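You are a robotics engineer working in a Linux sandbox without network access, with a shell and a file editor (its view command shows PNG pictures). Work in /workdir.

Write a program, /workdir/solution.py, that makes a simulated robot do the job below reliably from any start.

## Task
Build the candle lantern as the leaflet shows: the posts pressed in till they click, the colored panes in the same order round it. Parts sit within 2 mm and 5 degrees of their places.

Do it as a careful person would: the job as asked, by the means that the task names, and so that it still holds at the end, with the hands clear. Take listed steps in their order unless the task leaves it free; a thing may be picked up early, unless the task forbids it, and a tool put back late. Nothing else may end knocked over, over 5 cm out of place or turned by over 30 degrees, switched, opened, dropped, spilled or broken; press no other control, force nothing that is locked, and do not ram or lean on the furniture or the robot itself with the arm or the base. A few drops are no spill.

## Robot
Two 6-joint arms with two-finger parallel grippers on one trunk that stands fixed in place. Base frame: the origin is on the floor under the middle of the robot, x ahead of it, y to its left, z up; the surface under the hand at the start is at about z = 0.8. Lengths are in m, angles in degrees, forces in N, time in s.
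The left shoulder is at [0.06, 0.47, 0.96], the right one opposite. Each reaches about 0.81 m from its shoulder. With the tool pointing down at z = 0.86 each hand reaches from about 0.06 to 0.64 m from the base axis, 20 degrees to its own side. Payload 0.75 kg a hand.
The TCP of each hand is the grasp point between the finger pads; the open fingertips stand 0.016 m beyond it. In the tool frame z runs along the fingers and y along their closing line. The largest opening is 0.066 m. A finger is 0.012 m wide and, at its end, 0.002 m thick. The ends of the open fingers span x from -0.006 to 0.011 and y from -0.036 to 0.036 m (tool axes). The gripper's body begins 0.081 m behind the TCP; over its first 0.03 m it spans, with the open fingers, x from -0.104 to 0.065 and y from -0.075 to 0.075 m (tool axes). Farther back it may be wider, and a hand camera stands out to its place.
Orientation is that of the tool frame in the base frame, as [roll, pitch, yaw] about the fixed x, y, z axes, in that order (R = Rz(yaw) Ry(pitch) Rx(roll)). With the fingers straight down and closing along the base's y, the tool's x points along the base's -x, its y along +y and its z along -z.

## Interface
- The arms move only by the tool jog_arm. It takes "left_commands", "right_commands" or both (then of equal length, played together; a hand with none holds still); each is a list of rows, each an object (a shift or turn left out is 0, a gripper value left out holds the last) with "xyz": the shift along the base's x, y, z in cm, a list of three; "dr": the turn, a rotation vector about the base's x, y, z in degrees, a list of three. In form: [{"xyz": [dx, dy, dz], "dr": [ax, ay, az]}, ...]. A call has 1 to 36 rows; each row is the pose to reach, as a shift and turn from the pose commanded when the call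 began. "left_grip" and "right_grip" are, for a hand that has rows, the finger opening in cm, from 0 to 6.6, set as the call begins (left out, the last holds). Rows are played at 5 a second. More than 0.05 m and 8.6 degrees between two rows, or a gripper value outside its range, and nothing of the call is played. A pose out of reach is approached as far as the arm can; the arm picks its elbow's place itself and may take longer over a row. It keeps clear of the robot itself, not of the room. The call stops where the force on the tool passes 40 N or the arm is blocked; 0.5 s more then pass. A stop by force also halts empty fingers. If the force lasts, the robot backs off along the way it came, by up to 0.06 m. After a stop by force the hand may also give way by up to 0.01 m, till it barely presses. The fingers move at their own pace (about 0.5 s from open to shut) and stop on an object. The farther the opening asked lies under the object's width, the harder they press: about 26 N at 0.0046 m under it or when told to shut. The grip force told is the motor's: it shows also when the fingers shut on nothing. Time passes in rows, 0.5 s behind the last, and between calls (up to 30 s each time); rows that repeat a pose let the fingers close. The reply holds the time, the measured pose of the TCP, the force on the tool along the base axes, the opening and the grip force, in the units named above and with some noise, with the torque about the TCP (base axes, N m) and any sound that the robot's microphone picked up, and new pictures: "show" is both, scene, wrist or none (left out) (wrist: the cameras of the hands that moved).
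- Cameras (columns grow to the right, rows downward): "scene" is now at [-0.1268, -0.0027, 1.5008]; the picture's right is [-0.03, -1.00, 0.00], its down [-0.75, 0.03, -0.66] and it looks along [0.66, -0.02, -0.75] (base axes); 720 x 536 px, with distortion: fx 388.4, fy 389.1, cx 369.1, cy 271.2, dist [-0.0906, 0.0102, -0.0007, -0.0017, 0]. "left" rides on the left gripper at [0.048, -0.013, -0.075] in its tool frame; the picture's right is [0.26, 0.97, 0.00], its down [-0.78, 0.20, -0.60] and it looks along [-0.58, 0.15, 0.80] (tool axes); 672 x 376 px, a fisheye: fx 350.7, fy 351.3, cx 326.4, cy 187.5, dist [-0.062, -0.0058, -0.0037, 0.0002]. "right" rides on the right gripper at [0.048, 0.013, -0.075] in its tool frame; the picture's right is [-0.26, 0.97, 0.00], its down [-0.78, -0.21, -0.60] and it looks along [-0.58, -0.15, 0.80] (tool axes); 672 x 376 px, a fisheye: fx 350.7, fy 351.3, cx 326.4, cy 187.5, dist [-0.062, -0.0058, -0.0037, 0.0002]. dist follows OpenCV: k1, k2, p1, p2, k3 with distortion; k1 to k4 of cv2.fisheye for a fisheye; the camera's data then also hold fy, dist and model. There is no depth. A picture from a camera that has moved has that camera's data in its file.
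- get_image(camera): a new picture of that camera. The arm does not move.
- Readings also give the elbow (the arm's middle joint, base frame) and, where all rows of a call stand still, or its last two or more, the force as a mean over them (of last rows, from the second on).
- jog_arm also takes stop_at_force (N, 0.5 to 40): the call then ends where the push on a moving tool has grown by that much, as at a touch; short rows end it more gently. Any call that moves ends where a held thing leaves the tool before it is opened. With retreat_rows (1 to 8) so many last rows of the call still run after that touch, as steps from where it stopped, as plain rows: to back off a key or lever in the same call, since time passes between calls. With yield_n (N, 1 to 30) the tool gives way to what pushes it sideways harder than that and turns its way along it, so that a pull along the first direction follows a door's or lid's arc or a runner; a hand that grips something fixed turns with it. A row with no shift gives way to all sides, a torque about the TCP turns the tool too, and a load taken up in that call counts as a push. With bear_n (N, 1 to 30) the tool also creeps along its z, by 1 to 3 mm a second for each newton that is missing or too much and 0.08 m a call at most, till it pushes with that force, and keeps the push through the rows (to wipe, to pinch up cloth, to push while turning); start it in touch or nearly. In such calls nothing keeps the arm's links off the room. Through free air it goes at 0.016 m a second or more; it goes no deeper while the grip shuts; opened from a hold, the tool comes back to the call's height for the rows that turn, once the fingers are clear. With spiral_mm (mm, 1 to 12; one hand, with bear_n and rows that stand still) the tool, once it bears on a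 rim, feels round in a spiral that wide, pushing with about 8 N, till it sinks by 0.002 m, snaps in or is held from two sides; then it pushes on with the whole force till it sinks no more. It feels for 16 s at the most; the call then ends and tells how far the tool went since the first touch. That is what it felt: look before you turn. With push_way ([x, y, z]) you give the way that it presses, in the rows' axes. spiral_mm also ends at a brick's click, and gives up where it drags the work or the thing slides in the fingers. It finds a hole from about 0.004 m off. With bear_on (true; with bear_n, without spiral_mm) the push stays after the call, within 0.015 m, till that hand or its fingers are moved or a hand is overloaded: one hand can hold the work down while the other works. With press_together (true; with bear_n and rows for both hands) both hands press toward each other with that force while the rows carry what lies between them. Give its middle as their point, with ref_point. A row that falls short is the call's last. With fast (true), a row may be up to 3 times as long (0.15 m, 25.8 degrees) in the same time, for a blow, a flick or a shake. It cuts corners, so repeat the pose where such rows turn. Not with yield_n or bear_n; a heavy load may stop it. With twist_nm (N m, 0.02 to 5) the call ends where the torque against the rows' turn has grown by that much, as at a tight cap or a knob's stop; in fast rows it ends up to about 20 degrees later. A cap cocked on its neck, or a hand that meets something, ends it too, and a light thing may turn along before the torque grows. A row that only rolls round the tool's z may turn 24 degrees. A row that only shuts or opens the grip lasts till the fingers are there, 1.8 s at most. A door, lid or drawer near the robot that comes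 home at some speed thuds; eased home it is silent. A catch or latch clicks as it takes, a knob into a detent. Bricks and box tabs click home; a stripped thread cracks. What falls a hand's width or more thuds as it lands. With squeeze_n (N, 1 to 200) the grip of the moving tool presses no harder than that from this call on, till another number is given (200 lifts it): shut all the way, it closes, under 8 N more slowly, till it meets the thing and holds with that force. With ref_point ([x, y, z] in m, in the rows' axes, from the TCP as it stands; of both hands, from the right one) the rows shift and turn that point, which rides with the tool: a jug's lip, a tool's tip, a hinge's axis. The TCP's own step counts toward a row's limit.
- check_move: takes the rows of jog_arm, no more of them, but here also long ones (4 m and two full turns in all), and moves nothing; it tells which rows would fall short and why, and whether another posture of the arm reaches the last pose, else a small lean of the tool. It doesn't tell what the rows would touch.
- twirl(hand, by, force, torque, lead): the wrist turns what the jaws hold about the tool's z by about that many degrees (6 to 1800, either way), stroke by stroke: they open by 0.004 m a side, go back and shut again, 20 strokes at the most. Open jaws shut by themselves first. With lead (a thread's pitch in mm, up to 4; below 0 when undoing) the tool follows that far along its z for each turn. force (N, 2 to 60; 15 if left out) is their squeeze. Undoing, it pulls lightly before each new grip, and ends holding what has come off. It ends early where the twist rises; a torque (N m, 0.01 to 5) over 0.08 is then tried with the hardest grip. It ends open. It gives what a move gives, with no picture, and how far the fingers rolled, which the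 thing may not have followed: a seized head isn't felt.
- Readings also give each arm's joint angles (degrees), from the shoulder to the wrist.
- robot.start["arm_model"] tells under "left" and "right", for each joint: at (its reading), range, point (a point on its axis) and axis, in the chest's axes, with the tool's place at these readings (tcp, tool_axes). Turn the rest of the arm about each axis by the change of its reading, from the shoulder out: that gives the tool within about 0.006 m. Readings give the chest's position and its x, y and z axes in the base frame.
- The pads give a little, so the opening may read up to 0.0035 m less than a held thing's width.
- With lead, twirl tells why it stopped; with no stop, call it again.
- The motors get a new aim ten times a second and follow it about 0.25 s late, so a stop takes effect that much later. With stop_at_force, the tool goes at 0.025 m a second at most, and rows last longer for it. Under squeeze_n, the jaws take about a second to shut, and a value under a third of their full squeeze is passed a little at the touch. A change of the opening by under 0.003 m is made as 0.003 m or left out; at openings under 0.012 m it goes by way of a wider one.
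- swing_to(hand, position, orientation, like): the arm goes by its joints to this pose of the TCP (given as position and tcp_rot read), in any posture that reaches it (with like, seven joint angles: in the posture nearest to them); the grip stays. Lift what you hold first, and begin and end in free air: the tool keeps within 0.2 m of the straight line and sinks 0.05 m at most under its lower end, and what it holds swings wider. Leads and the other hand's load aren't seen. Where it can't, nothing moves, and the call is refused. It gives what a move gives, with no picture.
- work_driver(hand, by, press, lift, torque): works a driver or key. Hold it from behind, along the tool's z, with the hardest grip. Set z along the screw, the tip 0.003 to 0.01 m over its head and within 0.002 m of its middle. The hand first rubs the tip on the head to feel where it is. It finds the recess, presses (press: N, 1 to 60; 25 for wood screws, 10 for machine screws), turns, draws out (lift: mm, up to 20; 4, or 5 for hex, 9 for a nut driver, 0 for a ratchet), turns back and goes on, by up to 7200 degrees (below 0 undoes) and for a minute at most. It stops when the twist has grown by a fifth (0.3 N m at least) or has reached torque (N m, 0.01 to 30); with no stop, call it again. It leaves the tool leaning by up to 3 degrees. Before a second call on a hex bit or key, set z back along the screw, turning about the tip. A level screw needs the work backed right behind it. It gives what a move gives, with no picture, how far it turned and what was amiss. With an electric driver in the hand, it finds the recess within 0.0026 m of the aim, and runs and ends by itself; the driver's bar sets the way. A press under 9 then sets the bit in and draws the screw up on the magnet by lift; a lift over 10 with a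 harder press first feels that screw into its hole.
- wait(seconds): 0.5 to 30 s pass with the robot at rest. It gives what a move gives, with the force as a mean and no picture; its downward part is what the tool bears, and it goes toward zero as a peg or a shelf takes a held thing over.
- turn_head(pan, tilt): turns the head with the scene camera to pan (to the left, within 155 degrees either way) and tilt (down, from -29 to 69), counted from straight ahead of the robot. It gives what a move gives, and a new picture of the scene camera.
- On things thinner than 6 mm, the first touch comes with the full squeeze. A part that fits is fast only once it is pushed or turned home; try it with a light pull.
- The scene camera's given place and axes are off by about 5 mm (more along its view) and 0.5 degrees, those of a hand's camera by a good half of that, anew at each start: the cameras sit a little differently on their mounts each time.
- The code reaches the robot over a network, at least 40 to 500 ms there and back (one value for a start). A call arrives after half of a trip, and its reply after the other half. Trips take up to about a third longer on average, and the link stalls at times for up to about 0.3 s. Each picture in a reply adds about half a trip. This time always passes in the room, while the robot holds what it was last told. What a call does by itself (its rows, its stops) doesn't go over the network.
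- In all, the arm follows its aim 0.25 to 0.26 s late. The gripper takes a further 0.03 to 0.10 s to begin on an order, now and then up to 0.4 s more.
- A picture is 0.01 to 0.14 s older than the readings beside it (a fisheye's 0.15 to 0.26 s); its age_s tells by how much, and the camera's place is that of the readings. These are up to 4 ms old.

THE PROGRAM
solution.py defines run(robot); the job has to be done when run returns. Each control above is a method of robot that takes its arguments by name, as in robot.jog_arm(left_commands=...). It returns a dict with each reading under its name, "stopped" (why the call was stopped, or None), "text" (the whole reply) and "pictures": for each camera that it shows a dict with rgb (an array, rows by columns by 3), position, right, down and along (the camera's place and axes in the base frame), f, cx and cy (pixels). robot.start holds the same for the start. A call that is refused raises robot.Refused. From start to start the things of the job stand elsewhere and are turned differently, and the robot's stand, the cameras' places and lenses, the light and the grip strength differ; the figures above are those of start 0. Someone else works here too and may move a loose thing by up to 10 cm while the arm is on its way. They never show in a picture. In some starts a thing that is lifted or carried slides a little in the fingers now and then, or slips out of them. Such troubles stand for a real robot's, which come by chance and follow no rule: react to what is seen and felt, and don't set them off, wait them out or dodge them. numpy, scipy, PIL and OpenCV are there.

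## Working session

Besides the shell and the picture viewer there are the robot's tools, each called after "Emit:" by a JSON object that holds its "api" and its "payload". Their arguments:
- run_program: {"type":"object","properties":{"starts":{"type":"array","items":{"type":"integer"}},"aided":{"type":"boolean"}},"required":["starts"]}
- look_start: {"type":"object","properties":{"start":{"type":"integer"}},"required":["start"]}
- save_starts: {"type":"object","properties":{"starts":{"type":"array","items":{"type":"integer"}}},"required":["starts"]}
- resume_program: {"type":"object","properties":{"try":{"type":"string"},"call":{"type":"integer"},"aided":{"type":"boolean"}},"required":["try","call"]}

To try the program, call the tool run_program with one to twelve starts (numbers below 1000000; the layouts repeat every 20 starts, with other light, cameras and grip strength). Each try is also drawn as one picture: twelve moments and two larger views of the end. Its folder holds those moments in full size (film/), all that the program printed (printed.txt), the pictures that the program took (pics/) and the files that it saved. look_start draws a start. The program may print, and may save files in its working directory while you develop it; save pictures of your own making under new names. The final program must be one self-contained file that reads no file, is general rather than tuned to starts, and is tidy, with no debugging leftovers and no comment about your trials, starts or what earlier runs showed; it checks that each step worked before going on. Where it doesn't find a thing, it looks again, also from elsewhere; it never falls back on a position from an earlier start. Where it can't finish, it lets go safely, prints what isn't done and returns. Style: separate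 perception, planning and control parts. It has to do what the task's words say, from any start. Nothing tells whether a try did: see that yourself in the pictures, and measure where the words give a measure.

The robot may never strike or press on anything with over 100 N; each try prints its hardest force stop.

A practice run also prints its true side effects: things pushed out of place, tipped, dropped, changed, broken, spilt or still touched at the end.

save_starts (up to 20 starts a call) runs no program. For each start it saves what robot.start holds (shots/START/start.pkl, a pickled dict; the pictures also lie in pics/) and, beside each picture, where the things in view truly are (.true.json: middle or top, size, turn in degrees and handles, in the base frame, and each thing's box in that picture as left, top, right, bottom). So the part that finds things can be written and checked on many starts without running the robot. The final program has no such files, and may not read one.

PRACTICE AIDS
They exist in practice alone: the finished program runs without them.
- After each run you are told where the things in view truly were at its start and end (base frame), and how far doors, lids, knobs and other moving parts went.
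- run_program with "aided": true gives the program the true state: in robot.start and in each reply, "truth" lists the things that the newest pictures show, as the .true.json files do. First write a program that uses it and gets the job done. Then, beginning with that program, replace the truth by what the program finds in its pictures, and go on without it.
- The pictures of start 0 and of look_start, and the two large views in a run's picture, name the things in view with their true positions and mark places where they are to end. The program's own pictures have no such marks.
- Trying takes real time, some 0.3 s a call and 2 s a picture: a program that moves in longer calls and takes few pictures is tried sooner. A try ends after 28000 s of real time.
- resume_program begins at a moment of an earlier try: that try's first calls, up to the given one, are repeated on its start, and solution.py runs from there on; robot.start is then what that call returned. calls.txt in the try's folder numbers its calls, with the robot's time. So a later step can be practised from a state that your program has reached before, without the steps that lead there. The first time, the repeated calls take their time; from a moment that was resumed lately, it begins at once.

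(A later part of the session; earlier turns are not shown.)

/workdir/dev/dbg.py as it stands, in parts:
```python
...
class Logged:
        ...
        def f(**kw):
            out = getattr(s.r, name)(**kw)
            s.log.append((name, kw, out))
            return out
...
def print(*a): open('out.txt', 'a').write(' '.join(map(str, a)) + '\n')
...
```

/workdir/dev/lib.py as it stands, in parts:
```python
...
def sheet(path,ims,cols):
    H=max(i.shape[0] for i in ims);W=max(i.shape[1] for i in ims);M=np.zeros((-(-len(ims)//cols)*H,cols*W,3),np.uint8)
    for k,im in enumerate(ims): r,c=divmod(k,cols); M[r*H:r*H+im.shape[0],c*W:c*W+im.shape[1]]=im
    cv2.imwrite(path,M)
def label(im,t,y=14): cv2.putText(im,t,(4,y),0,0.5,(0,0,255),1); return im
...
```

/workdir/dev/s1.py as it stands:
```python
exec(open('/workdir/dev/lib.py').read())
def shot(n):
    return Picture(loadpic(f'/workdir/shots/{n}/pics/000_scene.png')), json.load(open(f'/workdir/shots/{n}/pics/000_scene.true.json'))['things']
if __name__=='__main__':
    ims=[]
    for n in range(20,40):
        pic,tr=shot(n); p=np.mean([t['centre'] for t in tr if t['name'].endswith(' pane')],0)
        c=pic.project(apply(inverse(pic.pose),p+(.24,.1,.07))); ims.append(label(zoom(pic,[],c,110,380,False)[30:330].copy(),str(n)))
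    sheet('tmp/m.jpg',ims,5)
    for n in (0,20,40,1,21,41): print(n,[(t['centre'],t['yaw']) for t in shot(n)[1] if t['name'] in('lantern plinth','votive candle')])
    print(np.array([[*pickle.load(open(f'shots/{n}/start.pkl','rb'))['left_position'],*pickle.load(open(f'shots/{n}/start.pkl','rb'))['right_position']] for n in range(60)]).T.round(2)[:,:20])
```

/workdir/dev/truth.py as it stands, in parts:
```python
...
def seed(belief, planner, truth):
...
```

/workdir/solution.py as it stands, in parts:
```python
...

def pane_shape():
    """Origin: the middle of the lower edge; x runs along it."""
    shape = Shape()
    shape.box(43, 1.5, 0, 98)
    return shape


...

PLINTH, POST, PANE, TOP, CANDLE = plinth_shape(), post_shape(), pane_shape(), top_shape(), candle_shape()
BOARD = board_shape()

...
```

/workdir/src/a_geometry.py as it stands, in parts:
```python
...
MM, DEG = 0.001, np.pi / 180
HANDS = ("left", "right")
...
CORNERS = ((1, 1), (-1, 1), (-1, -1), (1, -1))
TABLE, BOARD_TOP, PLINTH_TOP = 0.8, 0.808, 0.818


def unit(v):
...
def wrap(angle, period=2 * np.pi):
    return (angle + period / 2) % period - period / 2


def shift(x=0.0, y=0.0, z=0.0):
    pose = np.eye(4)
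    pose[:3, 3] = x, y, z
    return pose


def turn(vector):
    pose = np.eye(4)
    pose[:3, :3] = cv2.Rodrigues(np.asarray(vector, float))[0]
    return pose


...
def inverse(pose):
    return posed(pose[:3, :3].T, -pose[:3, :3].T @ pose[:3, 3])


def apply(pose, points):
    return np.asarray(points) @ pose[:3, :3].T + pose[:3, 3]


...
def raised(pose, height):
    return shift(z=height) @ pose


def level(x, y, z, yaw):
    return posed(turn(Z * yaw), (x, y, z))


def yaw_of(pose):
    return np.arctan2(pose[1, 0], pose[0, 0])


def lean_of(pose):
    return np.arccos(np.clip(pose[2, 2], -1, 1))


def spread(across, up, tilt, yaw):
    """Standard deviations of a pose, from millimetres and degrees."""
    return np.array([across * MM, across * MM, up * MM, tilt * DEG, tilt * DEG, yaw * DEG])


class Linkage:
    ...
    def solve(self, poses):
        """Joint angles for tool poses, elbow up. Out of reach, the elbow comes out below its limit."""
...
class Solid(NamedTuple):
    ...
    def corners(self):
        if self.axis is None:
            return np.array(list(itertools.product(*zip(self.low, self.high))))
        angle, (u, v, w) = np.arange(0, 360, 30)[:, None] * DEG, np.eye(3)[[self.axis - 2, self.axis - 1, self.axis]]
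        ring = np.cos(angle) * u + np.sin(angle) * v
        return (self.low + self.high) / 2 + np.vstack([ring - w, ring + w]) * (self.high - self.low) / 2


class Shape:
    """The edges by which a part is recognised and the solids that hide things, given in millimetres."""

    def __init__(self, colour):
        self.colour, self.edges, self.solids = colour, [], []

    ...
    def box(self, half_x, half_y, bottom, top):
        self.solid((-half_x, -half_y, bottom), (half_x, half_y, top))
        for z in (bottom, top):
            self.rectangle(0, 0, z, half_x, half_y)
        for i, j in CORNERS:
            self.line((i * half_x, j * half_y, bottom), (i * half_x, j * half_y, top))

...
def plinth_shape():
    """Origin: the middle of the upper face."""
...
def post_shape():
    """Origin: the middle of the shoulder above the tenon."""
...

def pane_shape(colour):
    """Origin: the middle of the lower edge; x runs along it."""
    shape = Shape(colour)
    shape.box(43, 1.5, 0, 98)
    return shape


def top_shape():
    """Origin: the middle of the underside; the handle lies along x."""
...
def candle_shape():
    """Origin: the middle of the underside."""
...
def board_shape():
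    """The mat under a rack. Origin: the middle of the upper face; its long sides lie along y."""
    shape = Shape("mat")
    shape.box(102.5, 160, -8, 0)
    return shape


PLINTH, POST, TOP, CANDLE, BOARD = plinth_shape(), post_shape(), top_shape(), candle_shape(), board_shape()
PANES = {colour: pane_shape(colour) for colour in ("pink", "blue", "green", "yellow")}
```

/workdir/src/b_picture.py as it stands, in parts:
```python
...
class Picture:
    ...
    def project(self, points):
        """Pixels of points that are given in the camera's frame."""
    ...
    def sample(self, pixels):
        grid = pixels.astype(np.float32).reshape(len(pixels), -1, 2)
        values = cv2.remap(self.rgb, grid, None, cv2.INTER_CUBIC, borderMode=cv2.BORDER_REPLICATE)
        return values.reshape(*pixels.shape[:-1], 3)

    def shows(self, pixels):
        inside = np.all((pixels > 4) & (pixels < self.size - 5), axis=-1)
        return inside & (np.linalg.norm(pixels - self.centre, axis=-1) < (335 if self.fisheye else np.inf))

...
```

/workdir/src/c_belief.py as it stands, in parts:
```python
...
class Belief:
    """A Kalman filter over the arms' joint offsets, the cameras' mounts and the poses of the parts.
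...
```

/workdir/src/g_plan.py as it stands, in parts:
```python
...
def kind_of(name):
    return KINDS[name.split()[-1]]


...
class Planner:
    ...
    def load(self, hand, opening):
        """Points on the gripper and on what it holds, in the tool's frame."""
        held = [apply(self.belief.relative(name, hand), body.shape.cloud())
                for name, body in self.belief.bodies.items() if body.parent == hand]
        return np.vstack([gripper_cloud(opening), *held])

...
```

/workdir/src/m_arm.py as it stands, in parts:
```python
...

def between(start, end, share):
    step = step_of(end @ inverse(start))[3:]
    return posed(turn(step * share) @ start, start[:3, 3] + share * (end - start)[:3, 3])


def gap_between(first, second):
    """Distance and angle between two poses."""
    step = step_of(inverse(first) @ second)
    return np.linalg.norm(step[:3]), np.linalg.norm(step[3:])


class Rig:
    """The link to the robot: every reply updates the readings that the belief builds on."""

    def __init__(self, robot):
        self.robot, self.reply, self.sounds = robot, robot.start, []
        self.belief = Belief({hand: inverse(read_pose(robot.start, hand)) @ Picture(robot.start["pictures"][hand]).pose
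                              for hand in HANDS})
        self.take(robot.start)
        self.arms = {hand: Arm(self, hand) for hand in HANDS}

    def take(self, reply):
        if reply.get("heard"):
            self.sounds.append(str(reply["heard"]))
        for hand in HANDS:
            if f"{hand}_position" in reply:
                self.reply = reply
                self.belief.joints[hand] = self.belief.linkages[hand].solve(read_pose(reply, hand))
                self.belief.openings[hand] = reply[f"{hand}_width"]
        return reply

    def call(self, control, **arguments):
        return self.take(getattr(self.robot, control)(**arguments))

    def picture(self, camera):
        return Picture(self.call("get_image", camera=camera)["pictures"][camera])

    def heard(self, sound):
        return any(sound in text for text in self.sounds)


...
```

```bash
cd /workdir && python3 - <<'E'
s=open('src/a_geometry.py').read()
s=s.replace('def __init__(self, colour):','def __init__(self, colour=None):')
s=s.replace('''def pane_shape(colour):
    """Origin: the middle of the lower edge; x runs along it."""
    shape = Shape(colour)''','''def pane_shape():
    """Origin: the middle of the lower edge; x runs along it."""
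    shape = Shape()''')
s=s.replace('''PLINTH, POST, TOP, CANDLE, BOARD = plinth_shape(), post_shape(), top_shape(), candle_shape(), board_shape()
PANES = {colour: pane_shape(colour) for colour in ("pink", "blue", "green", "yellow")}''','''PLINTH, POST, PANE, TOP, CANDLE = plinth_shape(), post_shape(), pane_shape(), top_shape(), candle_shape()
BOARD = board_shape()''')
open('src/a_geometry.py','w').write(s)
E
cat > src/d_survey.py <<'E'


class Survey:
    """Finds parts in a picture of the head's camera by their colours and silhouettes."""

    # The logarithm of red, green and blue over the mat's, and the spread of redness, blueness and brightness.
    COLOURS = {"mat": ((0, 0, 0), (0.025, 0.025, 0.2)),
               "table": ((0.42, 0.17, -0.07), (0.035, 0.04, 0.17)),
               "walnut": ((-0.1, -0.51, -0.78), (0.045, 0.07, 0.25)),
               "white": ((0.36, 0.23, 0.14), (0.04, 0.045, 0.22)),
               "gold": ((-0.39, -0.65, -1.4), (0.09, 0.18, 0.33)),
               "pink": ((-0.01, -0.32, -0.35), (0.05, 0.05, 0.3)),
               "blue": ((-0.29, -0.2, 0.03), (0.05, 0.06, 0.28)),
               "green": ((-0.32, -0.27, -0.48), (0.05, 0.055, 0.3)),
               "yellow": ((0.38, 0.17, -0.32), (0.045, 0.08, 0.24)),
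               "other": ((-0.5, -0.6, -0.6), (0.25, 0.25, 0.8))}
    FEATURES = np.array([[1, 0, 0], [-1, -1, 1], [0, 1, 0]], np.float32)
    TILE, MARGIN = 0.06, 300

    def __init__(self, picture):
        self.picture, self.view = picture, inverse(picture.pose)
        self.maps = self.colour_maps()
        self.covered = 1 - self.maps["mat"] - self.maps["table"]
        self.boards = []

    def pixels(self, points):
        return self.picture.project(apply(self.view, points)) + self.MARGIN

    def colour_maps(self):
        """For each colour, how surely each pixel has it. The mats serve as the white balance."""
        ground = np.mgrid[0.28:0.62:0.01, -0.5:0.5:0.01, TABLE:1].reshape(3, -1).T
        logs = np.log(self.picture.sample(self.pixels(ground) - self.MARGIN).clip(0) + 8)
        red, blue, bright = (logs @ self.FEATURES).T
        wood = red - blue > np.median(red - blue)
        mat = np.median(logs[(red < np.median(red[wood]) - 0.15) & (bright > np.median(bright[wood]) - 0.5)], axis=0)
        features, odds = np.log(self.picture.rgb + 8) @ self.FEATURES, {}
        for colour, (mean, deviations) in self.COLOURS.items():
            odds[colour] = 0
            for light in (-0.5, 0.5):
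                expected = np.minimum(mat + mean + light * deviations[2], np.log(263)) @ self.FEATURES
                squares = np.sum(((features - expected) / deviations) ** 2, axis=2)
                odds[colour] += (1 + squares / 8) ** -5.5 / np.prod(deviations)
        total = sum(odds.values())
        return {colour: np.pad(np.float32(value / total), self.MARGIN) for colour, value in odds.items()}

    def resting(self, place, attitude):
        """The pose of a part that rests at this place, on a mat or on the bare table."""
        on_mat = any(np.all(np.abs(apply(inverse(board), place)[:2]) < BOARD.solids[0].high[:2]) for board in self.boards)
        return shift(*place[:2], BOARD_TOP if on_mat else TABLE) @ attitude

    def silhouette(self, patches, pose):
        """The corner in the picture and, by colour, the masks of convex patches at this pose."""
        patches = sorted(patches, key=lambda patch: -np.linalg.norm(apply(self.view @ pose, patch[0].mean(0))))
        outlines = [self.pixels(apply(pose, corners)) for corners, _ in patches]
        corner = np.vstack(outlines).min(0).astype(int) - 4
        canvas = np.zeros((np.vstack(outlines).max(0).astype(int) + 6 - corner)[::-1], np.uint8)
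        colours = sorted({colour for _, colour in patches})
        for outline, (_, colour) in zip(outlines, patches):
            cv2.fillConvexPoly(canvas, cv2.convexHull(np.int32((outline - corner) * 16)), 1 + colours.index(colour), 8, 4)
        return corner, {colour: np.float32(canvas == 1 + k) for k, colour in enumerate(colours) if np.any(canvas == 1 + k)}

    def match(self, patches, place, attitude, reach):
        """Score, place and attitude of the best match within so many pixels of a place."""
        pose = self.resting(place, attitude)
        (left, top), masks = self.silhouette(patches, pose)
        outside = 1 - sum(masks.values())
        window = np.s_[top - reach:top + outside.shape[0] + reach, left - reach:left + outside.shape[1] + reach]
        scores = 0
        for colour, mask in masks.items():
            seen = self.maps[colour][window]
            own = cv2.matchTemplate(np.maximum(seen, 0.3 * self.covered[window]), mask, cv2.TM_CCORR)
            spill = cv2.matchTemplate(seen, cv2.dilate(mask, np.ones((7, 7))) * outside, cv2.TM_CCORR)
            scores = scores + np.sqrt(mask.sum()) * own / (mask.sum() + spill)
        _, score, _, best = cv2.minMaxLoc(scores / sum(np.sqrt(mask.sum()) for mask in masks.values()))
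        slopes = (self.pixels(pose[:3, 3] + MM * np.eye(3)[:2]) - self.pixels(pose[:3, 3])).T / MM
        return score, place + np.r_[np.linalg.solve(slopes, np.array(best) - reach), 0], attitude

    def find(self, parts, attitudes, zone):
        """Score and pose of the best match in the zone for parts (name, shape, pose) that belong together."""
        patches = [(apply(pose, solid.corners()), solid.colour or name.split()[0])
                   for name, shape, pose in parts for solid in shape.solids]
        matches = []
        for place in np.mgrid[slice(*zone[0], self.TILE), slice(*zone[1], self.TILE), TABLE:1].reshape(3, -1).T:
            if self.picture.shows(self.pixels(place) - self.MARGIN) and self.match(patches, place, attitudes[0], 18)[0] > 0.08:
                matches.append(max((self.match(patches, place, attitude, 18) for attitude in attitudes), key=first))
        best = (0, np.zeros(3), attitudes[0])
        for match in sorted(matches, key=first)[-6:]:
            for step in (8 * DEG, 4 * DEG, 2 * DEG, 1 * DEG):
                match = max((self.match(patches, match[1], turn(Z * step * sense) @ match[2], 3) for sense in (0, -1, 1)), key=first)
            best = max(best, match, key=first)
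        pose = self.resting(*best[1:])
        (left, top), masks = self.silhouette(patches, pose)
        for colour, mask in masks.items():
            window, mask = np.s_[top:top + mask.shape[0], left:left + mask.shape[1]], cv2.dilate(mask, np.ones((3, 3)))
            self.maps[colour][window] *= 1 - mask
            self.covered[window] = np.maximum(self.covered[window], mask * (colour != "mat"))
        return best[0], pose


def first(items):
    return items[0]
E
cat > dev/s4.py <<'E'
__name__='x'
exec(open('/workdir/dev/s1.py').read()); exec(open('/workdir/dev/truth.py').read())
ims=[]
for n in map(int,sys.argv[1:]):
    pic,tr=shot(n); S=Survey(pic); cols=[(150,150,110),(120,190,230),(20,50,110),(255,255,255),(0,120,200),(200,100,255),(255,100,0),(0,170,0),(0,255,255),(0,0,0)]
    im=sum(m[300:-300,300:-300,None]*np.array(c) for m,c in zip(S.maps.values(),cols)).astype(np.uint8)
    c=(S.pixels(np.mean([t['centre'] for t in tr if t['name']=='lantern plinth'],0))-300).astype(int); im=np.pad(im,((100,100),(100,100),(0,0)))[c[1]:c[1]+170,max(0,c[0]-140):c[0]+340]
    ims.append(label(cv2.resize(im,None,fx=1.3,fy=1.3),str(n)))
sheet('tmp/m.jpg',ims,3)
E
python3 dev/s4.py 0 1 2 10 12 27 31 56 33 45 7 19 52 14 38
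```

```text
(no output)
```

View /workdir/tmp/m.jpg

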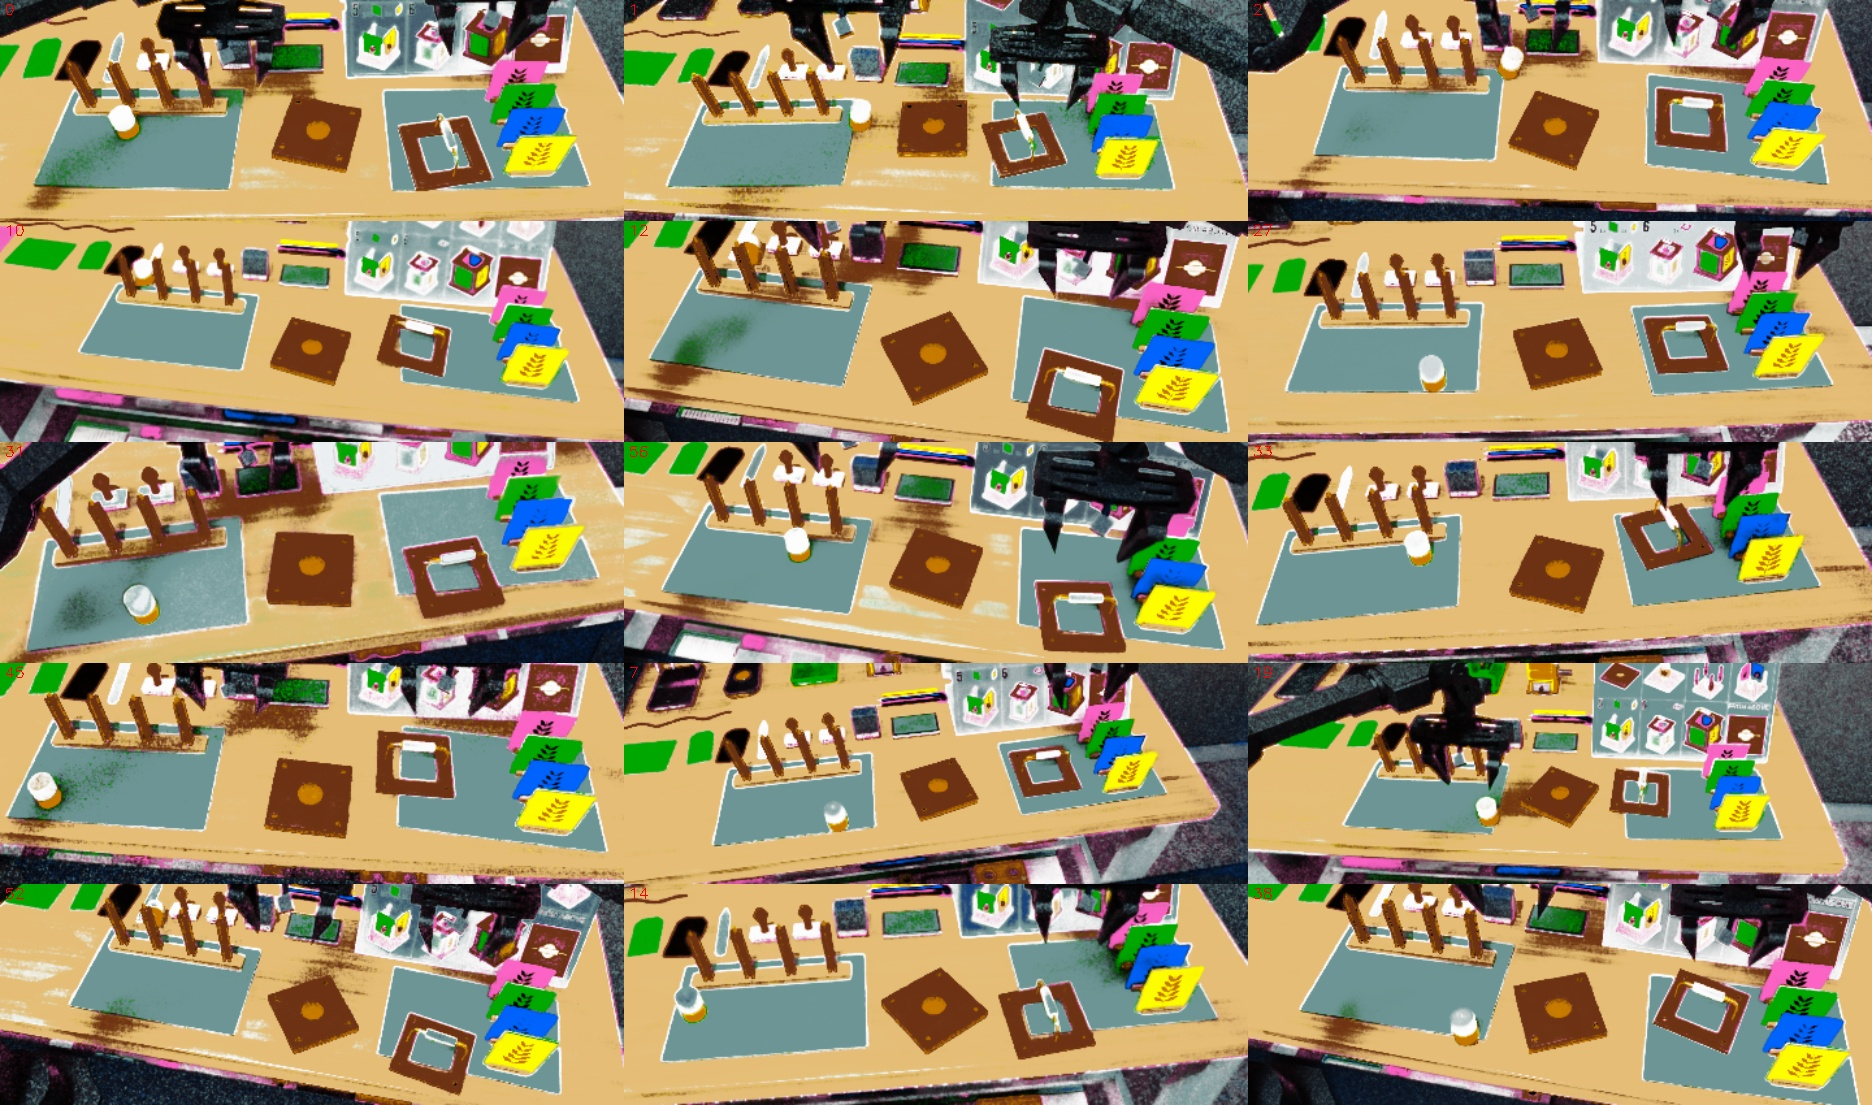

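```bash
cd /workdir && cat > tmp/c.py <<'E'
import pickle,numpy as np
np.set_printoptions(precision=2,suppress=True,linewidth=200)
out=pickle.load(open('tmp/col.pkl','rb')); CL=['table','mat','walnut','white','gold','pink','blue','green','yellow']
M=np.array([[1,-1,0],[0,-1,1],[0,1,0.]])
for n in (0,7,14,27,31,33,38,19,45):
    rgb,lab=out[n]; lg=np.log(rgb+8.); m=np.median(lg[lab==1],0); f=(lg-m)@M.T
    print(n,'mat',np.exp(m)-8,'bright pct',np.percentile(f[lab==1][:,2],[1,10,90,99]),'white',np.percentile(f[lab==3],[10,50,90],axis=0).T.ravel(), 'table',np.percentile(f[lab==0][:,2],[.5,5]),'wal',np.percentile(f[lab==2][:,2],[50,95]))
E
python3 tmp/c.py
```

```text
0 mat [156. 165. 148.] bright pct [-0.43 -0.24  0.1   0.12] white [ 0.05  0.12  0.13 -0.13 -0.09 -0.01 -0.14  0.22  0.42] table [-0.7  -0.33] wal [-0.46 -0.32]
7 mat [138. 145. 133.] bright pct [-0.33 -0.17  0.04  0.06] white [ 0.06  0.07  0.14 -0.08 -0.02  0.01  0.23  0.41  0.46] table [-0.42 -0.19] wal [-0.58 -0.38]
14 mat [170. 178. 156.] bright pct [-0.54 -0.26  0.05  0.08] white [ 0.04  0.04  0.1  -0.08  0.01  0.08  0.2   0.35  0.35] table [-0.42 -0.14] wal [-0.51 -0.32]
27 mat [179. 193. 179.] bright pct [-0.45 -0.13  0.04  0.07] white [ 0.07  0.07  0.08 -0.04  0.06  0.07  0.26  0.27  0.27] table [-0.36 -0.19] wal [-0.52 -0.35]
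31 mat [190. 197. 184.] bright pct [-0.47 -0.27  0.1   0.12] white [ 0.03  0.03  0.06 -0.09  0.01  0.07  0.22  0.25  0.25] table [-0.76 -0.36] wal [-0.47 -0.33]
33 mat [130. 140. 129.] bright pct [-0.45 -0.2   0.05  0.08] white [ 0.09  0.11  0.17 -0.11 -0.08 -0.05  0.19  0.41  0.48] table [-0.41 -0.18] wal [-0.57 -0.37]
38 mat [131. 138. 124.] bright pct [-0.41 -0.28  0.12  0.16] white [ 0.07  0.08  0.13 -0.08 -0.02  0.    0.4   0.55  0.57] table [-0.5 -0.2] wal [-0.44 -0.25]
19 mat [151. 151. 133.] bright pct [-0.58 -0.3   0.07  0.09] white [ 0.11  0.14  0.16 -0.16 -0.13 -0.08 -0.03  0.11  0.29] table [-1.46 -0.55] wal [-0.58 -0.37]
45 mat [141. 154. 142.] bright pct [-0.4  -0.28  0.09  0.12] white [ 0.11  0.15  0.18 -0.18 -0.14 -0.05 -0.23 -0.14  0.43] table [-0.68 -0.35] wal [-0.47 -0.31]
```

```bash
cd /workdir && python3 - <<'E'
s=open('src/d_survey.py').read()
a=s.index('    # The logarithm of red'); b=s.index('    FEATURES')
s=s[:a]+'''    # Logarithms, counted from the mat's colour: red and blue over green, their spreads, and the range of green.
    COLOURS = {"mat": (0.0, 0.0, 0.025, 0.025, -0.45, 0.08), "table": (0.26, -0.24, 0.035, 0.04, -0.45, 0.3),
               "walnut": (0.4, -0.28, 0.045, 0.07, -1.0, -0.35), "white": (0.11, -0.06, 0.05, 0.07, -0.15, 0.55),
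               "gold": (0.26, -0.76, 0.09, 0.18, -1.1, -0.2), "pink": (0.31, -0.02, 0.05, 0.05, -0.7, 0.1),
               "blue": (-0.09, 0.22, 0.05, 0.06, -0.6, 0.15), "green": (-0.05, -0.21, 0.05, 0.055, -0.7, 0.1),
               "yellow": (0.21, -0.47, 0.045, 0.08, -0.25, 0.35), "other": (0.1, 0.0, 0.25, 0.25, -2.0, 0.6)}
'''+s[b:]
a=s.index('        features, odds'); b=s.index('        total = sum')
s=s[:a]+'''        logs, odds = np.log(self.picture.rgb + 8), {}
        for colour, (red, blue, red_spread, blue_spread, darkest, brightest) in self.COLOURS.items():
            light = np.clip(logs[..., 1:2] - mat[1], darkest, brightest)
            misses = (logs - np.minimum(mat + light + (red, 0, blue), np.log(255 + 8))) @ self.FEATURES
            squares = np.sum((misses / (red_spread, blue_spread, 0.06)) ** 2, axis=2)
            odds[colour] = (1 + squares / 8) ** -5.5 / (red_spread * blue_spread * (brightest - darkest))
'''+s[b:]
s=s.replace('FEATURES = np.array([[1, 0, 0], [-1, -1, 1], [0, 1, 0]], np.float32)','FEATURES = np.array([[1, 0, 0], [-1, -1, 1], [0, 1, 0]])')
s=s.replace('''

def first(items):''','''
    def find_boards(self):
        """The two mats, the left one first."""
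        attitudes = [turn(Z * yaw * DEG) for yaw in (0, -12, 12, -24, 24)]
        self.boards = []
        found = [self.find([("mat", BOARD, shift(z=BOARD_TOP - TABLE))], attitudes, ((0.3, 0.6), span))
                 for span in ((0.1, 0.5), (-0.45, -0.05))]
        if min(score for score, _ in found) > 0.4:
            self.boards = [raised(pose, BOARD_TOP - TABLE) for _, pose in found]
            self.covered *= 1 - self.maps["table"]
        return self.boards

    def find_part(self, name, shape, fixed=()):
        """The pose of a part, with others (name, shape, pose) fixed to it, or None."""
        kind = name.split()[-1]
        racked = turn(Z * yaw_of(self.boards[kind == "pane"]))
        lying = turn(Y * 90 * DEG)
        attitudes = {
            "plinth": [turn(Z * yaw * DEG) @ shift(z=18 * MM) for yaw in range(0, 360 if len(fixed) else 90, 15)],
            "top": [turn(Z * yaw * DEG) for yaw in range(0, 180, 15)],
            "candle": [shift()] + [turn(Z * yaw * DEG) @ shift(-24 * MM, 0, 20 * MM) @ lying for yaw in range(0, 360, 30)],
            "post": [racked @ shift(z=12 * MM)] + [turn(Z * yaw * DEG) @ shift(-50 * MM, 0, 8 * MM) @ lying for yaw in range(0, 180, 15)],
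            "pane": [racked @ turn(Z * 90 * DEG)] + [turn(Z * yaw * DEG) @ shift(-49 * MM, 0, 1.5 * MM) @ lying @ turn(Z * 90 * DEG) for yaw in range(0, 180, 15)],
        }[kind]
        (near, right), (far, left) = np.sort([board[:2, 3] for board in self.boards], axis=0)
        score, pose = self.find([(name, shape, shift()), *fixed], attitudes, ((near - 0.13, far + 0.17), (right - 0.3, left + 0.3)))
        return score, pose


def first(items):''')
open('src/d_survey.py','w').write(s)
E
cat > dev/s5.py <<'E'
__name__='x'
exec(open('/workdir/dev/s1.py').read()); exec(open('/workdir/dev/truth.py').read())
for n in map(int,sys.argv[1:]):
    pic,tr=shot(n); t0=time.process_time(); S=Survey(pic); bs=S.find_boards(); o=[]
    class P: pass
    B=Belief({h:np.eye(4) for h in HANDS}); seed(B,P,tr)
    for a,b in zip(bs,P.boards): o.append('b(%.0f %.0f %.0f)'%(*(a-b)[:2,3]/MM,(yaw_of(a)-yaw_of(b))/DEG))
    for name in ['plinth','top','yellow pane','blue pane','green pane','pink pane']+['post']*4+['candle']:
        k=kind_of(name); sc,T=S.find_part(name,k.shape)
        G=min([B.pose(m) for m in B.bodies if m.endswith(name)],key=lambda G:np.linalg.norm(G[:2,3]-T[:2,3]))
        o.append('%s%.2f(%.0f %.0f%s%s)'%(name[:2],sc,*(T-G)[:2,3]/MM,' %.0f'%(wrap(yaw_of(T)-yaw_of(G),2*np.pi/k.symmetry)/DEG) if name!='candle' else '',' LY' if lean_of(T)>.5 else ''))
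    print(n,' '.join(o),'t%.0f'%(time.process_time()-t0))
E
python3 dev/s5.py 0 1 2 10 12 14 31
```

```text
0 b(-0 -6 0) b(-2 -8 -1) pl0.82(-1 -8 1) to0.68(-4 -7 -1) ye0.83(-6 -8 2) bl0.76(-3 -10 0) gr0.70(-7 -7 0) pi0.66(-3 -11 1) po0.64(19 6 33 LY) po0.64(199 -694 -17 LY) po0.63(6 -3 15) po0.63(57 20 14) ca0.83(-0 -6) t35
1 b(11 10 -0) b(13 5 2) pl0.82(8 6 1) to0.66(9 6 0) ye0.82(8 7 2) bl0.69(11 6 3) gr0.63(10 5 2) pi0.61(86 -70 74 LY) po0.72(34 21 28 LY) po0.69(31 26 31 LY) po0.63(34 35 40 LY) po0.63(31 28 36 LY) ca0.74(14 10) t38
2 b(7 14 0) b(11 12 2) pl0.83(6 13 -1) to0.69(6 13 1) ye0.81(6 14 4) bl0.75(9 12 1) gr0.66(5 15 2) pi0.66(9 14 2) po0.72(21 20 14 LY) po0.71(22 26 25 LY) po0.67(25 30 33 LY) po0.67(-3 10 14) ca0.68(11 16) t37
10 b(11 5 0) b(6 1 0) pl0.84(6 1 0) to0.67(5 -1 0) ye0.83(1 1 1) bl0.67(3 1 2) gr0.78(127 1053 2 LY) pi0.63(78 -93 70 LY) po0.79(35 10 16 LY) po0.73(35 17 24 LY) po0.74(39 15 21 LY) po0.67(17 8 15) ca0.78(22 8) t25
12 b(-5 5 1) b(-5 6 1) pl0.86(-9 5 -1) to0.77(-8 6 -1) ye0.81(-7 7 2) bl0.74(-5 5 1) gr0.72(105 990 6) pi0.61(49 -72 71 LY) po0.67(215 -594 -14 LY) po0.64(216 -672 -18 LY) po0.64(10 23 41 LY) po0.64(8 19 36 LY) ca0.60(-32 -1 LY) t34
14 b(18 4 0) b(19 3 0) pl0.86(16 5 1) to0.72(16 4 0) ye0.79(19 0 1) bl0.64(18 2 3) gr0.64(144 885 12 LY) pi0.53(31 -8 3) po0.83(39 11 16 LY) po0.76(21 7 15) po0.71(15 4 9) po0.72(44 20 27 LY) ca0.78(15 5) t39
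31 b(13 6 0) b(11 -4 -1) pl0.89(10 1 -1) to0.70(7 -2 -1) ye0.78(8 -6 3) bl0.76(8 -4 0) gr0.67(5 -2 1) pi0.64(13 -6 0) po0.71(33 22 30 LY) po0.72(29 17 24 LY) po0.70(238 -586 -19 LY) po0.67(237 -657 -22 LY) ca0.72(9 4) t41
```

```bash
cd /workdir && cat > src/d_survey.py <<'E'


class Survey:
    """Finds parts in a picture of the head's camera by their colours and silhouettes."""

    # Logarithms, counted from the mat's colour: red and blue over green, their spreads, and the range of green.
    COLOURS = {"mat": (0.0, 0.0, 0.025, 0.025, -0.45, 0.08), "table": (0.26, -0.24, 0.035, 0.04, -0.45, 0.3),
               "walnut": (0.4, -0.28, 0.045, 0.07, -1.0, -0.35), "white": (0.11, -0.06, 0.05, 0.07, -0.15, 0.55),
               "gold": (0.26, -0.76, 0.09, 0.18, -1.1, -0.2), "pink": (0.31, -0.02, 0.05, 0.05, -0.7, 0.1),
               "blue": (-0.09, 0.22, 0.05, 0.06, -0.6, 0.15), "green": (-0.05, -0.21, 0.05, 0.055, -0.7, 0.1),
               "yellow": (0.21, -0.47, 0.045, 0.08, -0.25, 0.35), "other": (0.1, 0.0, 0.25, 0.25, -2.0, 0.6)}
    FEATURES = np.array([[1, 0, 0], [-1, -1, 1], [0, 1, 0]])
    TILE, MARGIN, SURE, LIKELY = 0.06, 300, 0.5, 0.33

    def __init__(self, picture, earlier=None):
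        """Whatever an earlier survey has left unexplained is taken for clutter."""
        self.picture, self.view = picture, inverse(picture.pose)
        self.maps = self.colour_maps()
        self.covered = 1 - self.maps["mat"] - self.maps["table"]
        self.boards = []
        self.boards = self.find_boards()
        self.covered = np.zeros_like(self.covered)
        if earlier and gap_between(picture.pose, earlier.picture.pose)[1] < 0.2 * DEG:
            for colour, clutter in earlier.maps.items():
                self.maps[colour] *= 1 - cv2.dilate(clutter, np.ones((2, 2)))

    def pixels(self, points):
        return self.picture.project(apply(self.view, points)) + self.MARGIN

    def colour_maps(self):
        """For each colour, how surely each pixel has it. The mats serve as the white balance."""
        ground = np.mgrid[0.28:0.62:0.01, -0.5:0.5:0.01, TABLE:1].reshape(3, -1).T
        logs = np.log(self.picture.sample(self.pixels(ground) - self.MARGIN).clip(0) + 8)
        red, blue, bright = (logs @ self.FEATURES).T
        wood = red - blue > np.median(red - blue)
        mat = np.median(logs[(red < np.median(red[wood]) - 0.15) & (bright > np.median(bright[wood]) - 0.5)], axis=0)
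        logs, odds = np.log(self.picture.rgb + 8), {}
        for colour, (red, blue, red_spread, blue_spread, darkest, brightest) in self.COLOURS.items():
            light = np.clip(logs[..., 1:2] - mat[1], darkest, brightest)
            misses = (logs - np.minimum(mat + light + (red, 0, blue), np.log(255 + 8))) @ self.FEATURES
            squares = np.sum((misses / (red_spread, blue_spread, 0.06)) ** 2, axis=2)
            odds[colour] = (1 + squares / 8) ** -5.5 / (red_spread * blue_spread * (brightest - darkest))
        total = sum(odds.values())
        return {colour: np.pad(np.float32(value / total), self.MARGIN) for colour, value in odds.items()}

    def resting(self, place, attitude):
        """The pose of a part that rests at this place, on a mat or on the bare table."""
        on_mat = any(within(board, BOARD_HALF, place) for board in self.boards)
        return shift(*place[:2], BOARD_TOP if on_mat else TABLE) @ attitude

    def silhouette(self, patches, pose):
        """The corner in the picture and, by colour, the masks of convex patches (corners, colours) at this pose."""
        corners, colours = apply(pose, patches[0]), patches[1]
        outlines, names = self.pixels(corners), sorted(set(colours))
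        corner = outlines.min((0, 1)).astype(int) - 4
        canvas = np.zeros((outlines.max((0, 1)).astype(int) + 6 - corner)[::-1], np.uint8)
        for k in np.argsort(-np.linalg.norm(apply(self.view, corners.mean(1)), axis=1)):
            hull = cv2.convexHull(np.int32((outlines[k] - corner) * 16))
            cv2.fillConvexPoly(canvas, hull, 1 + names.index(colours[k]), shift=4)
        return corner, {name: np.float32(canvas == 1 + k) for k, name in enumerate(names) if np.any(canvas == 1 + k)}

    def match(self, patches, place, attitude, reach):
        """Score, place and attitude of the best match within so many pixels of a place."""
        pose = self.resting(place, attitude)
        (left, top), masks = self.silhouette(patches, pose)
        outside, scores = 1 - sum(masks.values()), 0
        window = np.s_[top - reach:top + outside.shape[0] + reach, left - reach:left + outside.shape[1] + reach]
        for colour, mask in masks.items():
            seen = self.maps[colour][window]
            own = cv2.matchTemplate(np.maximum(seen, 0.3 * self.covered[window]), mask, cv2.TM_CCORR)
            spill = cv2.matchTemplate(seen, cv2.dilate(mask, np.ones((7, 7))) * outside, cv2.TM_CCORR)
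            scores += np.sqrt(mask.sum()) * own / (mask.sum() + spill)
        _, score, _, best = cv2.minMaxLoc(scores / sum(np.sqrt(mask.sum()) for mask in masks.values()))
        here, *aside = self.pixels(pose[:3, 3] + MM * np.array([0 * X, X, Y]))
        return score, place + MM * np.r_[np.linalg.solve((aside - here).T, np.array(best) - reach), 0], attitude

    def search(self, patches, attitudes, zone):
        """Score and pose of the best match in a zone (frame, half sides)."""
        def best_of(matches):
            return max(matches, key=lambda match: match[0] * within(*zone, match[1]))

        frame, half = zone
        tiles = [(np.arange(count) - (count - 1) / 2) * self.TILE for count in np.ceil(2 * np.array(half) / self.TILE)]
        matches = [(0, frame[:3, 3], attitudes[0])]
        for place in apply(frame, list(itertools.product(*tiles, [0]))):
            if self.picture.shows(self.pixels(place) - self.MARGIN) and self.match(patches, place, attitudes[0], 18)[0] > 0.15:
                matches.append(best_of(self.match(patches, place, attitude, 18) for attitude in attitudes))
        matches = sorted(matches, key=lambda match: match[0] * within(*zone, match[1]))[-4:]
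        for step in np.array([8, 4, 2, 1] if len(attitudes) > 1 else [0]) * DEG:
            matches = [best_of(self.match(patches, place, turn(Z * step * sense) @ attitude, 3) for sense in (0, -1, 1))
                       for _, place, attitude in matches]
        score, place, attitude = best_of(matches)
        return score, self.resting(place, attitude)

    def explain(self, patches, pose):
        """Takes a part that is found out of the colour maps."""
        (left, top), masks = self.silhouette(patches, pose)
        for colour, mask in masks.items():
            window, mask = np.s_[top:top + mask.shape[0], left:left + mask.shape[1]], cv2.dilate(mask, np.ones((3, 3)))
            self.maps[colour][window] *= 1 - mask
            self.covered[window] = np.maximum(self.covered[window], mask)

    @staticmethod
    def patches(parts):
        solids = [(apply(pose, np.resize(solid.corners(), (24, 3))), solid.colour or name.split()[0])
                  for name, shape, pose in parts for solid in shape.solids]
        return np.array([corners for corners, _ in solids]), [colour for _, colour in solids]

    def find_boards(self):
        """The mat of the posts and that of the panes, if both are seen."""
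        attitudes = [level(0, 0, BOARD_TOP - TABLE, yaw * DEG) for yaw in (0, -12, 12, -24, 24)]
        found = [self.search(self.patches([("mat", BOARD, shift())]), attitudes, (shift(0.45, y, TABLE), (0.2, 0.2)))
                 for y in (0.3, -0.25)]
        return [pose for score, pose in found] if min(score for score, _ in found) > self.LIKELY else []

    def whereabouts(self, kind):
        """Attitudes and zones in which a kind of part may rest, the usual ones first."""
        def turned(attitude, full, step=15):
            return [turn(Z * yaw * DEG) @ attitude for yaw in range(0, full, step)]

        posts, panes = self.boards
        lying = turn(Y * 90 * DEG)
        bench = between(posts, panes, 0.5) @ shift(x=0.01), (0.19, gap_between(posts, panes)[0] / 2 + 0.26)
        return {
            "plinth": [(turned(shift(z=18 * MM), 360), bench)],
            "top": [(turned(shift(), 180), bench)],
            "candle": [([shift()], bench), (turned(shift(-24 * MM, 0, 20 * MM) @ lying, 360, 30), bench)],
            "post": [([level(0, 0, 12 * MM, yaw_of(posts))], (posts @ shift(x=0.055), (0.018, 0.14))),
                     (turned(shift(-50 * MM, 0, 8 * MM) @ lying, 180), bench)],
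            "pane": [([level(0, 0, 0, yaw_of(panes) + 90 * DEG)], (panes @ shift(y=-0.065), (0.1, 0.025))),
                     (turned(shift(-49 * MM, 0, 1.5 * MM) @ lying @ turn(Z * 90 * DEG), 180), bench)],
        }[kind]

    def find(self, name, shape, fixed=()):
        """The pose of a part, with others (name, shape, pose) fixed to it, or None."""
        patches, best = self.patches([(name, shape, shift()), *fixed]), (self.LIKELY, None)
        for attitudes, zone in self.whereabouts(name.split()[-1]):
            if best[0] < self.SURE:
                best = max(best, self.search(patches, attitudes, zone), key=lambda found: found[0])
        self.score = best[0]
        if best[1] is not None:
            self.explain(patches, best[1])
        return best[1]
E
python3 - <<'E'
s=open('/workdir/src/m_arm.py').read()
a=s.index('def between('); b=s.index('class Rig:')
blk=s[a:b]; open('/workdir/src/m_arm.py','w').write(s[:a]+s[b:])
s=open('/workdir/src/a_geometry.py').read()
s=s.replace('def spread(',blk+'''def within(frame, half, place):
    return bool(np.all(np.abs(apply(inverse(frame), place)[:2]) <= half))


def spread(''')
s=s.replace('TABLE, BOARD_TOP, PLINTH_TOP = 0.8, 0.808, 0.818\n','TABLE, BOARD_TOP, PLINTH_TOP = 0.8, 0.808, 0.818\nBOARD_HALF = np.array([102.5, 160]) * MM\n')
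s=s.replace('shape.box(102.5, 160, -8, 0)','shape.box(*BOARD_HALF / MM, -8, 0)')
open('/workdir/src/a_geometry.py','w').write(s)
s=open('/workdir/dev/s5.py').read()
s=s.replace('bs=S.find_boards()','bs=S.boards').replace("sc,T=S.find_part(name,k.shape)","T=S.find(name,k.shape); sc=S.score\n        if T is None: o.append(name+' NONE'); continue")
open('/workdir/dev/s5.py','w').write(s)
E
python3 dev/s5.py 0 1 2 10 12 14 31
```

```text
0 b(-0 -7 0) b(-2 -8 -1) pl0.80(-2 -8 0) to0.63(-5 -8 -1) ye0.80(-6 -8 -1) bl0.75(-5 -9 -1) gr0.70(-7 -6 -1) pi0.63(-6 -8 -1) po0.53(7 -5 0) po0.58(20 8 32 LY) po0.55(134 -678 27 LY) po0.57(76 32 26 LY) ca0.80(2 -4) t17
1 b(10 10 -0) b(14 6 1) pl0.78(9 6 1) to0.61(12 7 0) ye0.77(6 6 1) bl0.68(10 6 1) gr0.61(10 6 1) pi0.57(12 5 1) po0.53(13 12 0) po0.66(31 27 30 LY) po0.58(35 38 39 LY) po0.54(229 -691 -21 LY) ca0.72(13 9) t13
2 b(6 13 0) b(11 12 1) pl0.81(6 13 0) to0.64(6 13 1) ye0.76(7 12 1) bl0.74(9 11 1) gr0.65(5 16 1) pi0.64(8 15 1) po0.58(-1 12 0) po0.58(2 12 0) po0.57(0 12 0) po0.54(8 16 0) ca0.65(11 14) t13
10 b(11 6 0) b(5 1 0) pl0.83(6 1 0) to0.62(4 1 1) ye0.79(2 0 0) bl0.66(3 -0 0) gr0.61(-3 3 0) pi0.60(5 -2 0) po0.64(9 4 0) po0.63(14 8 0) po0.62(6 3 0) po0.61(17 9 0) ca0.76(19 7) t13
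12 b(-6 6 1) b(-3 6 1) pl0.83(-9 5 -1) to0.73(-8 7 -1) ye0.76(-9 8 1) bl0.73(-7 5 1) gr0.67(-10 9 1) pi0.58(-7 9 1) po0.50(-17 -0 1) po0.63(137 -655 13 LY) po0.60(86 -82 20 LY) po0.59(9 23 41 LY) ca0.51(-174 -355) t20
14 b(18 6 0) b(21 1 0) pl0.84(15 4 1) to0.69(15 3 0) ye0.76(18 2 0) bl0.59(16 1 0) gr0.57(13 3 0) pi0.46(22 -4 0) po0.68(18 6 0) po0.66(13 3 0) po0.64(16 7 0) po0.64(13 4 0) ca0.75(15 6) t14
31 b(13 5 0) b(11 -4 -1) pl0.87(8 2 -1) to0.66(7 -3 -2) ye0.73(3 -1 -1) bl0.75(7 -5 -1) gr0.65(6 -4 -1) pi0.62(12 -7 -1) po0.61(8 4 0) po0.60(16 8 0) po0.55(6 3 0) po0.51(10 3 0) ca0.69(10 4) t14
```

```bash
cd /workdir && python3 - <<'E'
s=open('src/d_survey.py').read()
a=s.index('        for colour, mask in masks.items():\n            window, mask'); b=s.index('    @staticmethod\n    def patches')
s=s[:a]+'''        mask = cv2.dilate(sum(masks.values()), np.ones((3, 3)))
        window = np.s_[top:top + mask.shape[0], left:left + mask.shape[1]]
        self.covered[window] = np.maximum(self.covered[window], mask)
        for colour in {*masks, "gold"}:
            self.maps[colour][window] *= 1 - mask

'''+s[b:]
s=s.replace('''        patches, best = self.patches([(name, shape, shift()), *fixed]), (self.LIKELY, None)
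        for attitudes, zone in self.whereabouts(name.split()[-1]):
            if best[0] < self.SURE:
                best = max(best, self.search(patches, attitudes, zone), key=lambda found: found[0])
        self.score = best[0]
        if best[1] is not None:
            self.explain(patches, best[1])
        return best[1]''','''        patches = self.patches([(name, shape, shift()), *fixed])
        for least, attitudes, zone in self.whereabouts(name.split()[-1]):
            score, pose = self.search(patches, attitudes, zone)
            self.score = score
            if score > least:
                self.explain(patches, pose)
                return pose
        return None''')
s=s.replace('"plinth": [(turned','"plinth": [(0.4, turned').replace('"top": [(turned','"top": [(0.4, turned').replace('"candle": [([shift()], bench), (turned','"candle": [(0.52, [shift()], bench), (0.35, turned')
s=s.replace('"post": [([level','"post": [(0.33, [level').replace('(turned(shift(-50','(0.4, turned(shift(-50').replace('"pane": [([level','"pane": [(0.33, [level').replace('(turned(shift(-49','(0.4, turned(shift(-49')
s=s.replace('TILE, MARGIN, SURE, LIKELY = 0.06, 300, 0.5, 0.33','TILE, MARGIN = 0.06, 300').replace('> self.LIKELY','> 0.35')
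s=s.replace('"""Attitudes and zones in which a kind of part may rest, the usual ones first."""','"""How a kind of part may rest, the usual way first: the least score, the attitudes and the zone."""')
open('src/d_survey.py','w').write(s)
s=open('dev/s5.py').read()
s=s.replace("print(n,' '.join(o),'t%.0f'%(time.process_time()-t0))","print(n,' '.join(o),'t%.0f'%(time.process_time()-t0),flush=True)")
open('dev/s5.py','w').write(s)
E
export OMP_NUM_THREADS=1; (python3 dev/s5.py $(seq 0 29) > tmp/a.txt & python3 dev/s5.py $(seq 30 59) > tmp/b.txt; wait); cat > tmp/sum.py <<'E'
import re,numpy as np
S={};E={};C=[]
for l in open('tmp/a.txt').readlines()+open('tmp/b.txt').readlines():
    it=re.findall(r'([a-z]+)([\d.]*)\((-?\d+) (-?\d+)( -?\d+)?( LY)?\)',l); e=np.array([[int(i[2]),int(i[3])] for i in it]); c=np.median(e,0); C.append(c)
    bad=[i for i,x in zip(it,e) if np.abs(x-c).max()>12 or i[5] or abs(int(i[4] or 0))>5]
    if bad or 'NONE' in l: print(l.split()[0],c,bad,re.findall(r'\w+ NONE',l))
    for i,x in zip(it,e):
        if i not in bad: S.setdefault(i[0],[]).append(float(i[1] or 0)); E.setdefault(i[0],[]).append([*(x-c),int(i[4] or 0)])
for k in S: print(k,np.percentile(S[k],[0,5,50]).round(2),np.mean(E[k],0).round(1),np.std(E[k],0).round(1))
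print(np.mean(C,0),np.std(C,0),np.abs(C).max(0))
E
python3 tmp/sum.py
```

```text
0 [-2. -8.] [('po', '0.55', '134', '-678', ' 27', ' LY'), ('po', '0.57', '76', '32', ' 26', ' LY')] []
3 [10. -8.] [('po', '0.63', '157', '-665', ' 5', ' LY')] []
6 [6. 3.] [('po', '0.78', '32', '11', ' 17', ' LY'), ('po', '0.77', '23', '7', ' 11', ' LY')] []
7 [21. -5.] [('ye', '0.75', '22', '-21', ' 0', ''), ('pi', '0.58', '29', '-19', ' 0', '')] []
10 [6. 3.] [('ca', '0.76', '19', '7', '', '')] []
12 [-8.  6.] [('po', '0.63', '137', '-655', ' 13', ' LY'), ('ca', '0.54', '-34', '-2', '', ' LY')] []
13 [ 7. -1.] [('po', '0.70', '34', '11', ' 13', ' LY')] []
17 [9.  6.5] [('gr', '0.49', '133', '857', ' 30', ' LY'), ('po', '0.75', '32', '16', ' 22', ' LY'), ('po', '0.49', '196', '-677', ' -37', ' LY')] ['pane NONE']
19 [-2.  3.] [('po', '0.55', '2', '3', ' 22', ' LY'), ('po', '0.49', '-18', '-91', ' -18', ' LY')] []
20 [ 7. -8.] [('po', '0.61', '79', '-194', ' 2', ' LY')] []
22 [-3. 13.] [('po', '0.55', '84', '-27', ' 30', ' LY')] []
23 [5. 1.] [('po', '0.62', '145', '-660', ' 10', ' LY'), ('ca', '0.82', '14', '15', '', '')] []
26 [2. 1.] [('po', '0.79', '14', '7', ' 11', ' LY'), ('po', '0.79', '19', '10', ' 18', ' LY')] []
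27 [1. 7.] [('po', '0.66', '16', '13', ' 0', ''), ('po', '0.59', '14', '17', ' 0', '')] []
29 [0. 2.] [('po', '0.51', '170', '-661', ' 35', ' LY')] []
32 [3. 6.] [('po', '0.41', '-10', '6', ' 1', ''), ('ca', '0.56', '-20', '9', '', ' LY')] []
36 [14.  1.] [] ['post NONE']
39 [7. 7.] [('pi', '0.33', '-7', '-12', ' 1', ''), ('po', '0.54', '20', '9', ' 0', '')] []
43 [-6.  9.] [('po', '0.66', '120', '-640', ' -1', ' LY')] []
46 [-4.  7.] [('po', '0.80', '22', '13', ' 12', ' LY')] []
52 [3. 4.] [('ca', '0.51', '-16', '-0', '', ' LY')] []
53 [20.5  6. ] [] ['pane NONE']
56 [15.   2.5] [] ['pane NONE']
57 [-2. 11.] [('po', '0.83', '16', '17', ' 21', ' LY'), ('po', '0.74', '22', '22', ' 26', ' LY')] []
b [0. 0. 0.] [2.  0.1 0.1] [2.5 3.4 0.7]
pl [0.69 0.75 0.82] [-0.6 -0.3  0.2] [1.5 1.  1. ]
to [0.4  0.59 0.65] [-1.  -1.3  0. ] [1.8 2.1 1.2]
ye [0.68 0.7  0.77] [-1.9 -1.5  0.3] [2.3 3.3 0.6]
bl [0.43 0.53 0.7 ] [-0.3 -2.4  0.3] [2.3 3.5 0.6]
gr [0.44 0.48 0.64] [-3.1 -0.7  0.3] [2.6 3.  0.6]
pi [0.35 0.38 0.6 ] [ 0.  -2.   0.3] [3.5 3.  0.6]
po [0.33 0.44 0.55] [ 0.7  1.9 -0.1] [5.3 4.3 0.7]
ca [0.53 0.59 0.78] [1.4 2.6 0. ] [3.6 2.9 0. ]
[4.94166667 3.1       ] [7.13798038 4.88347554] [21. 15.]
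```

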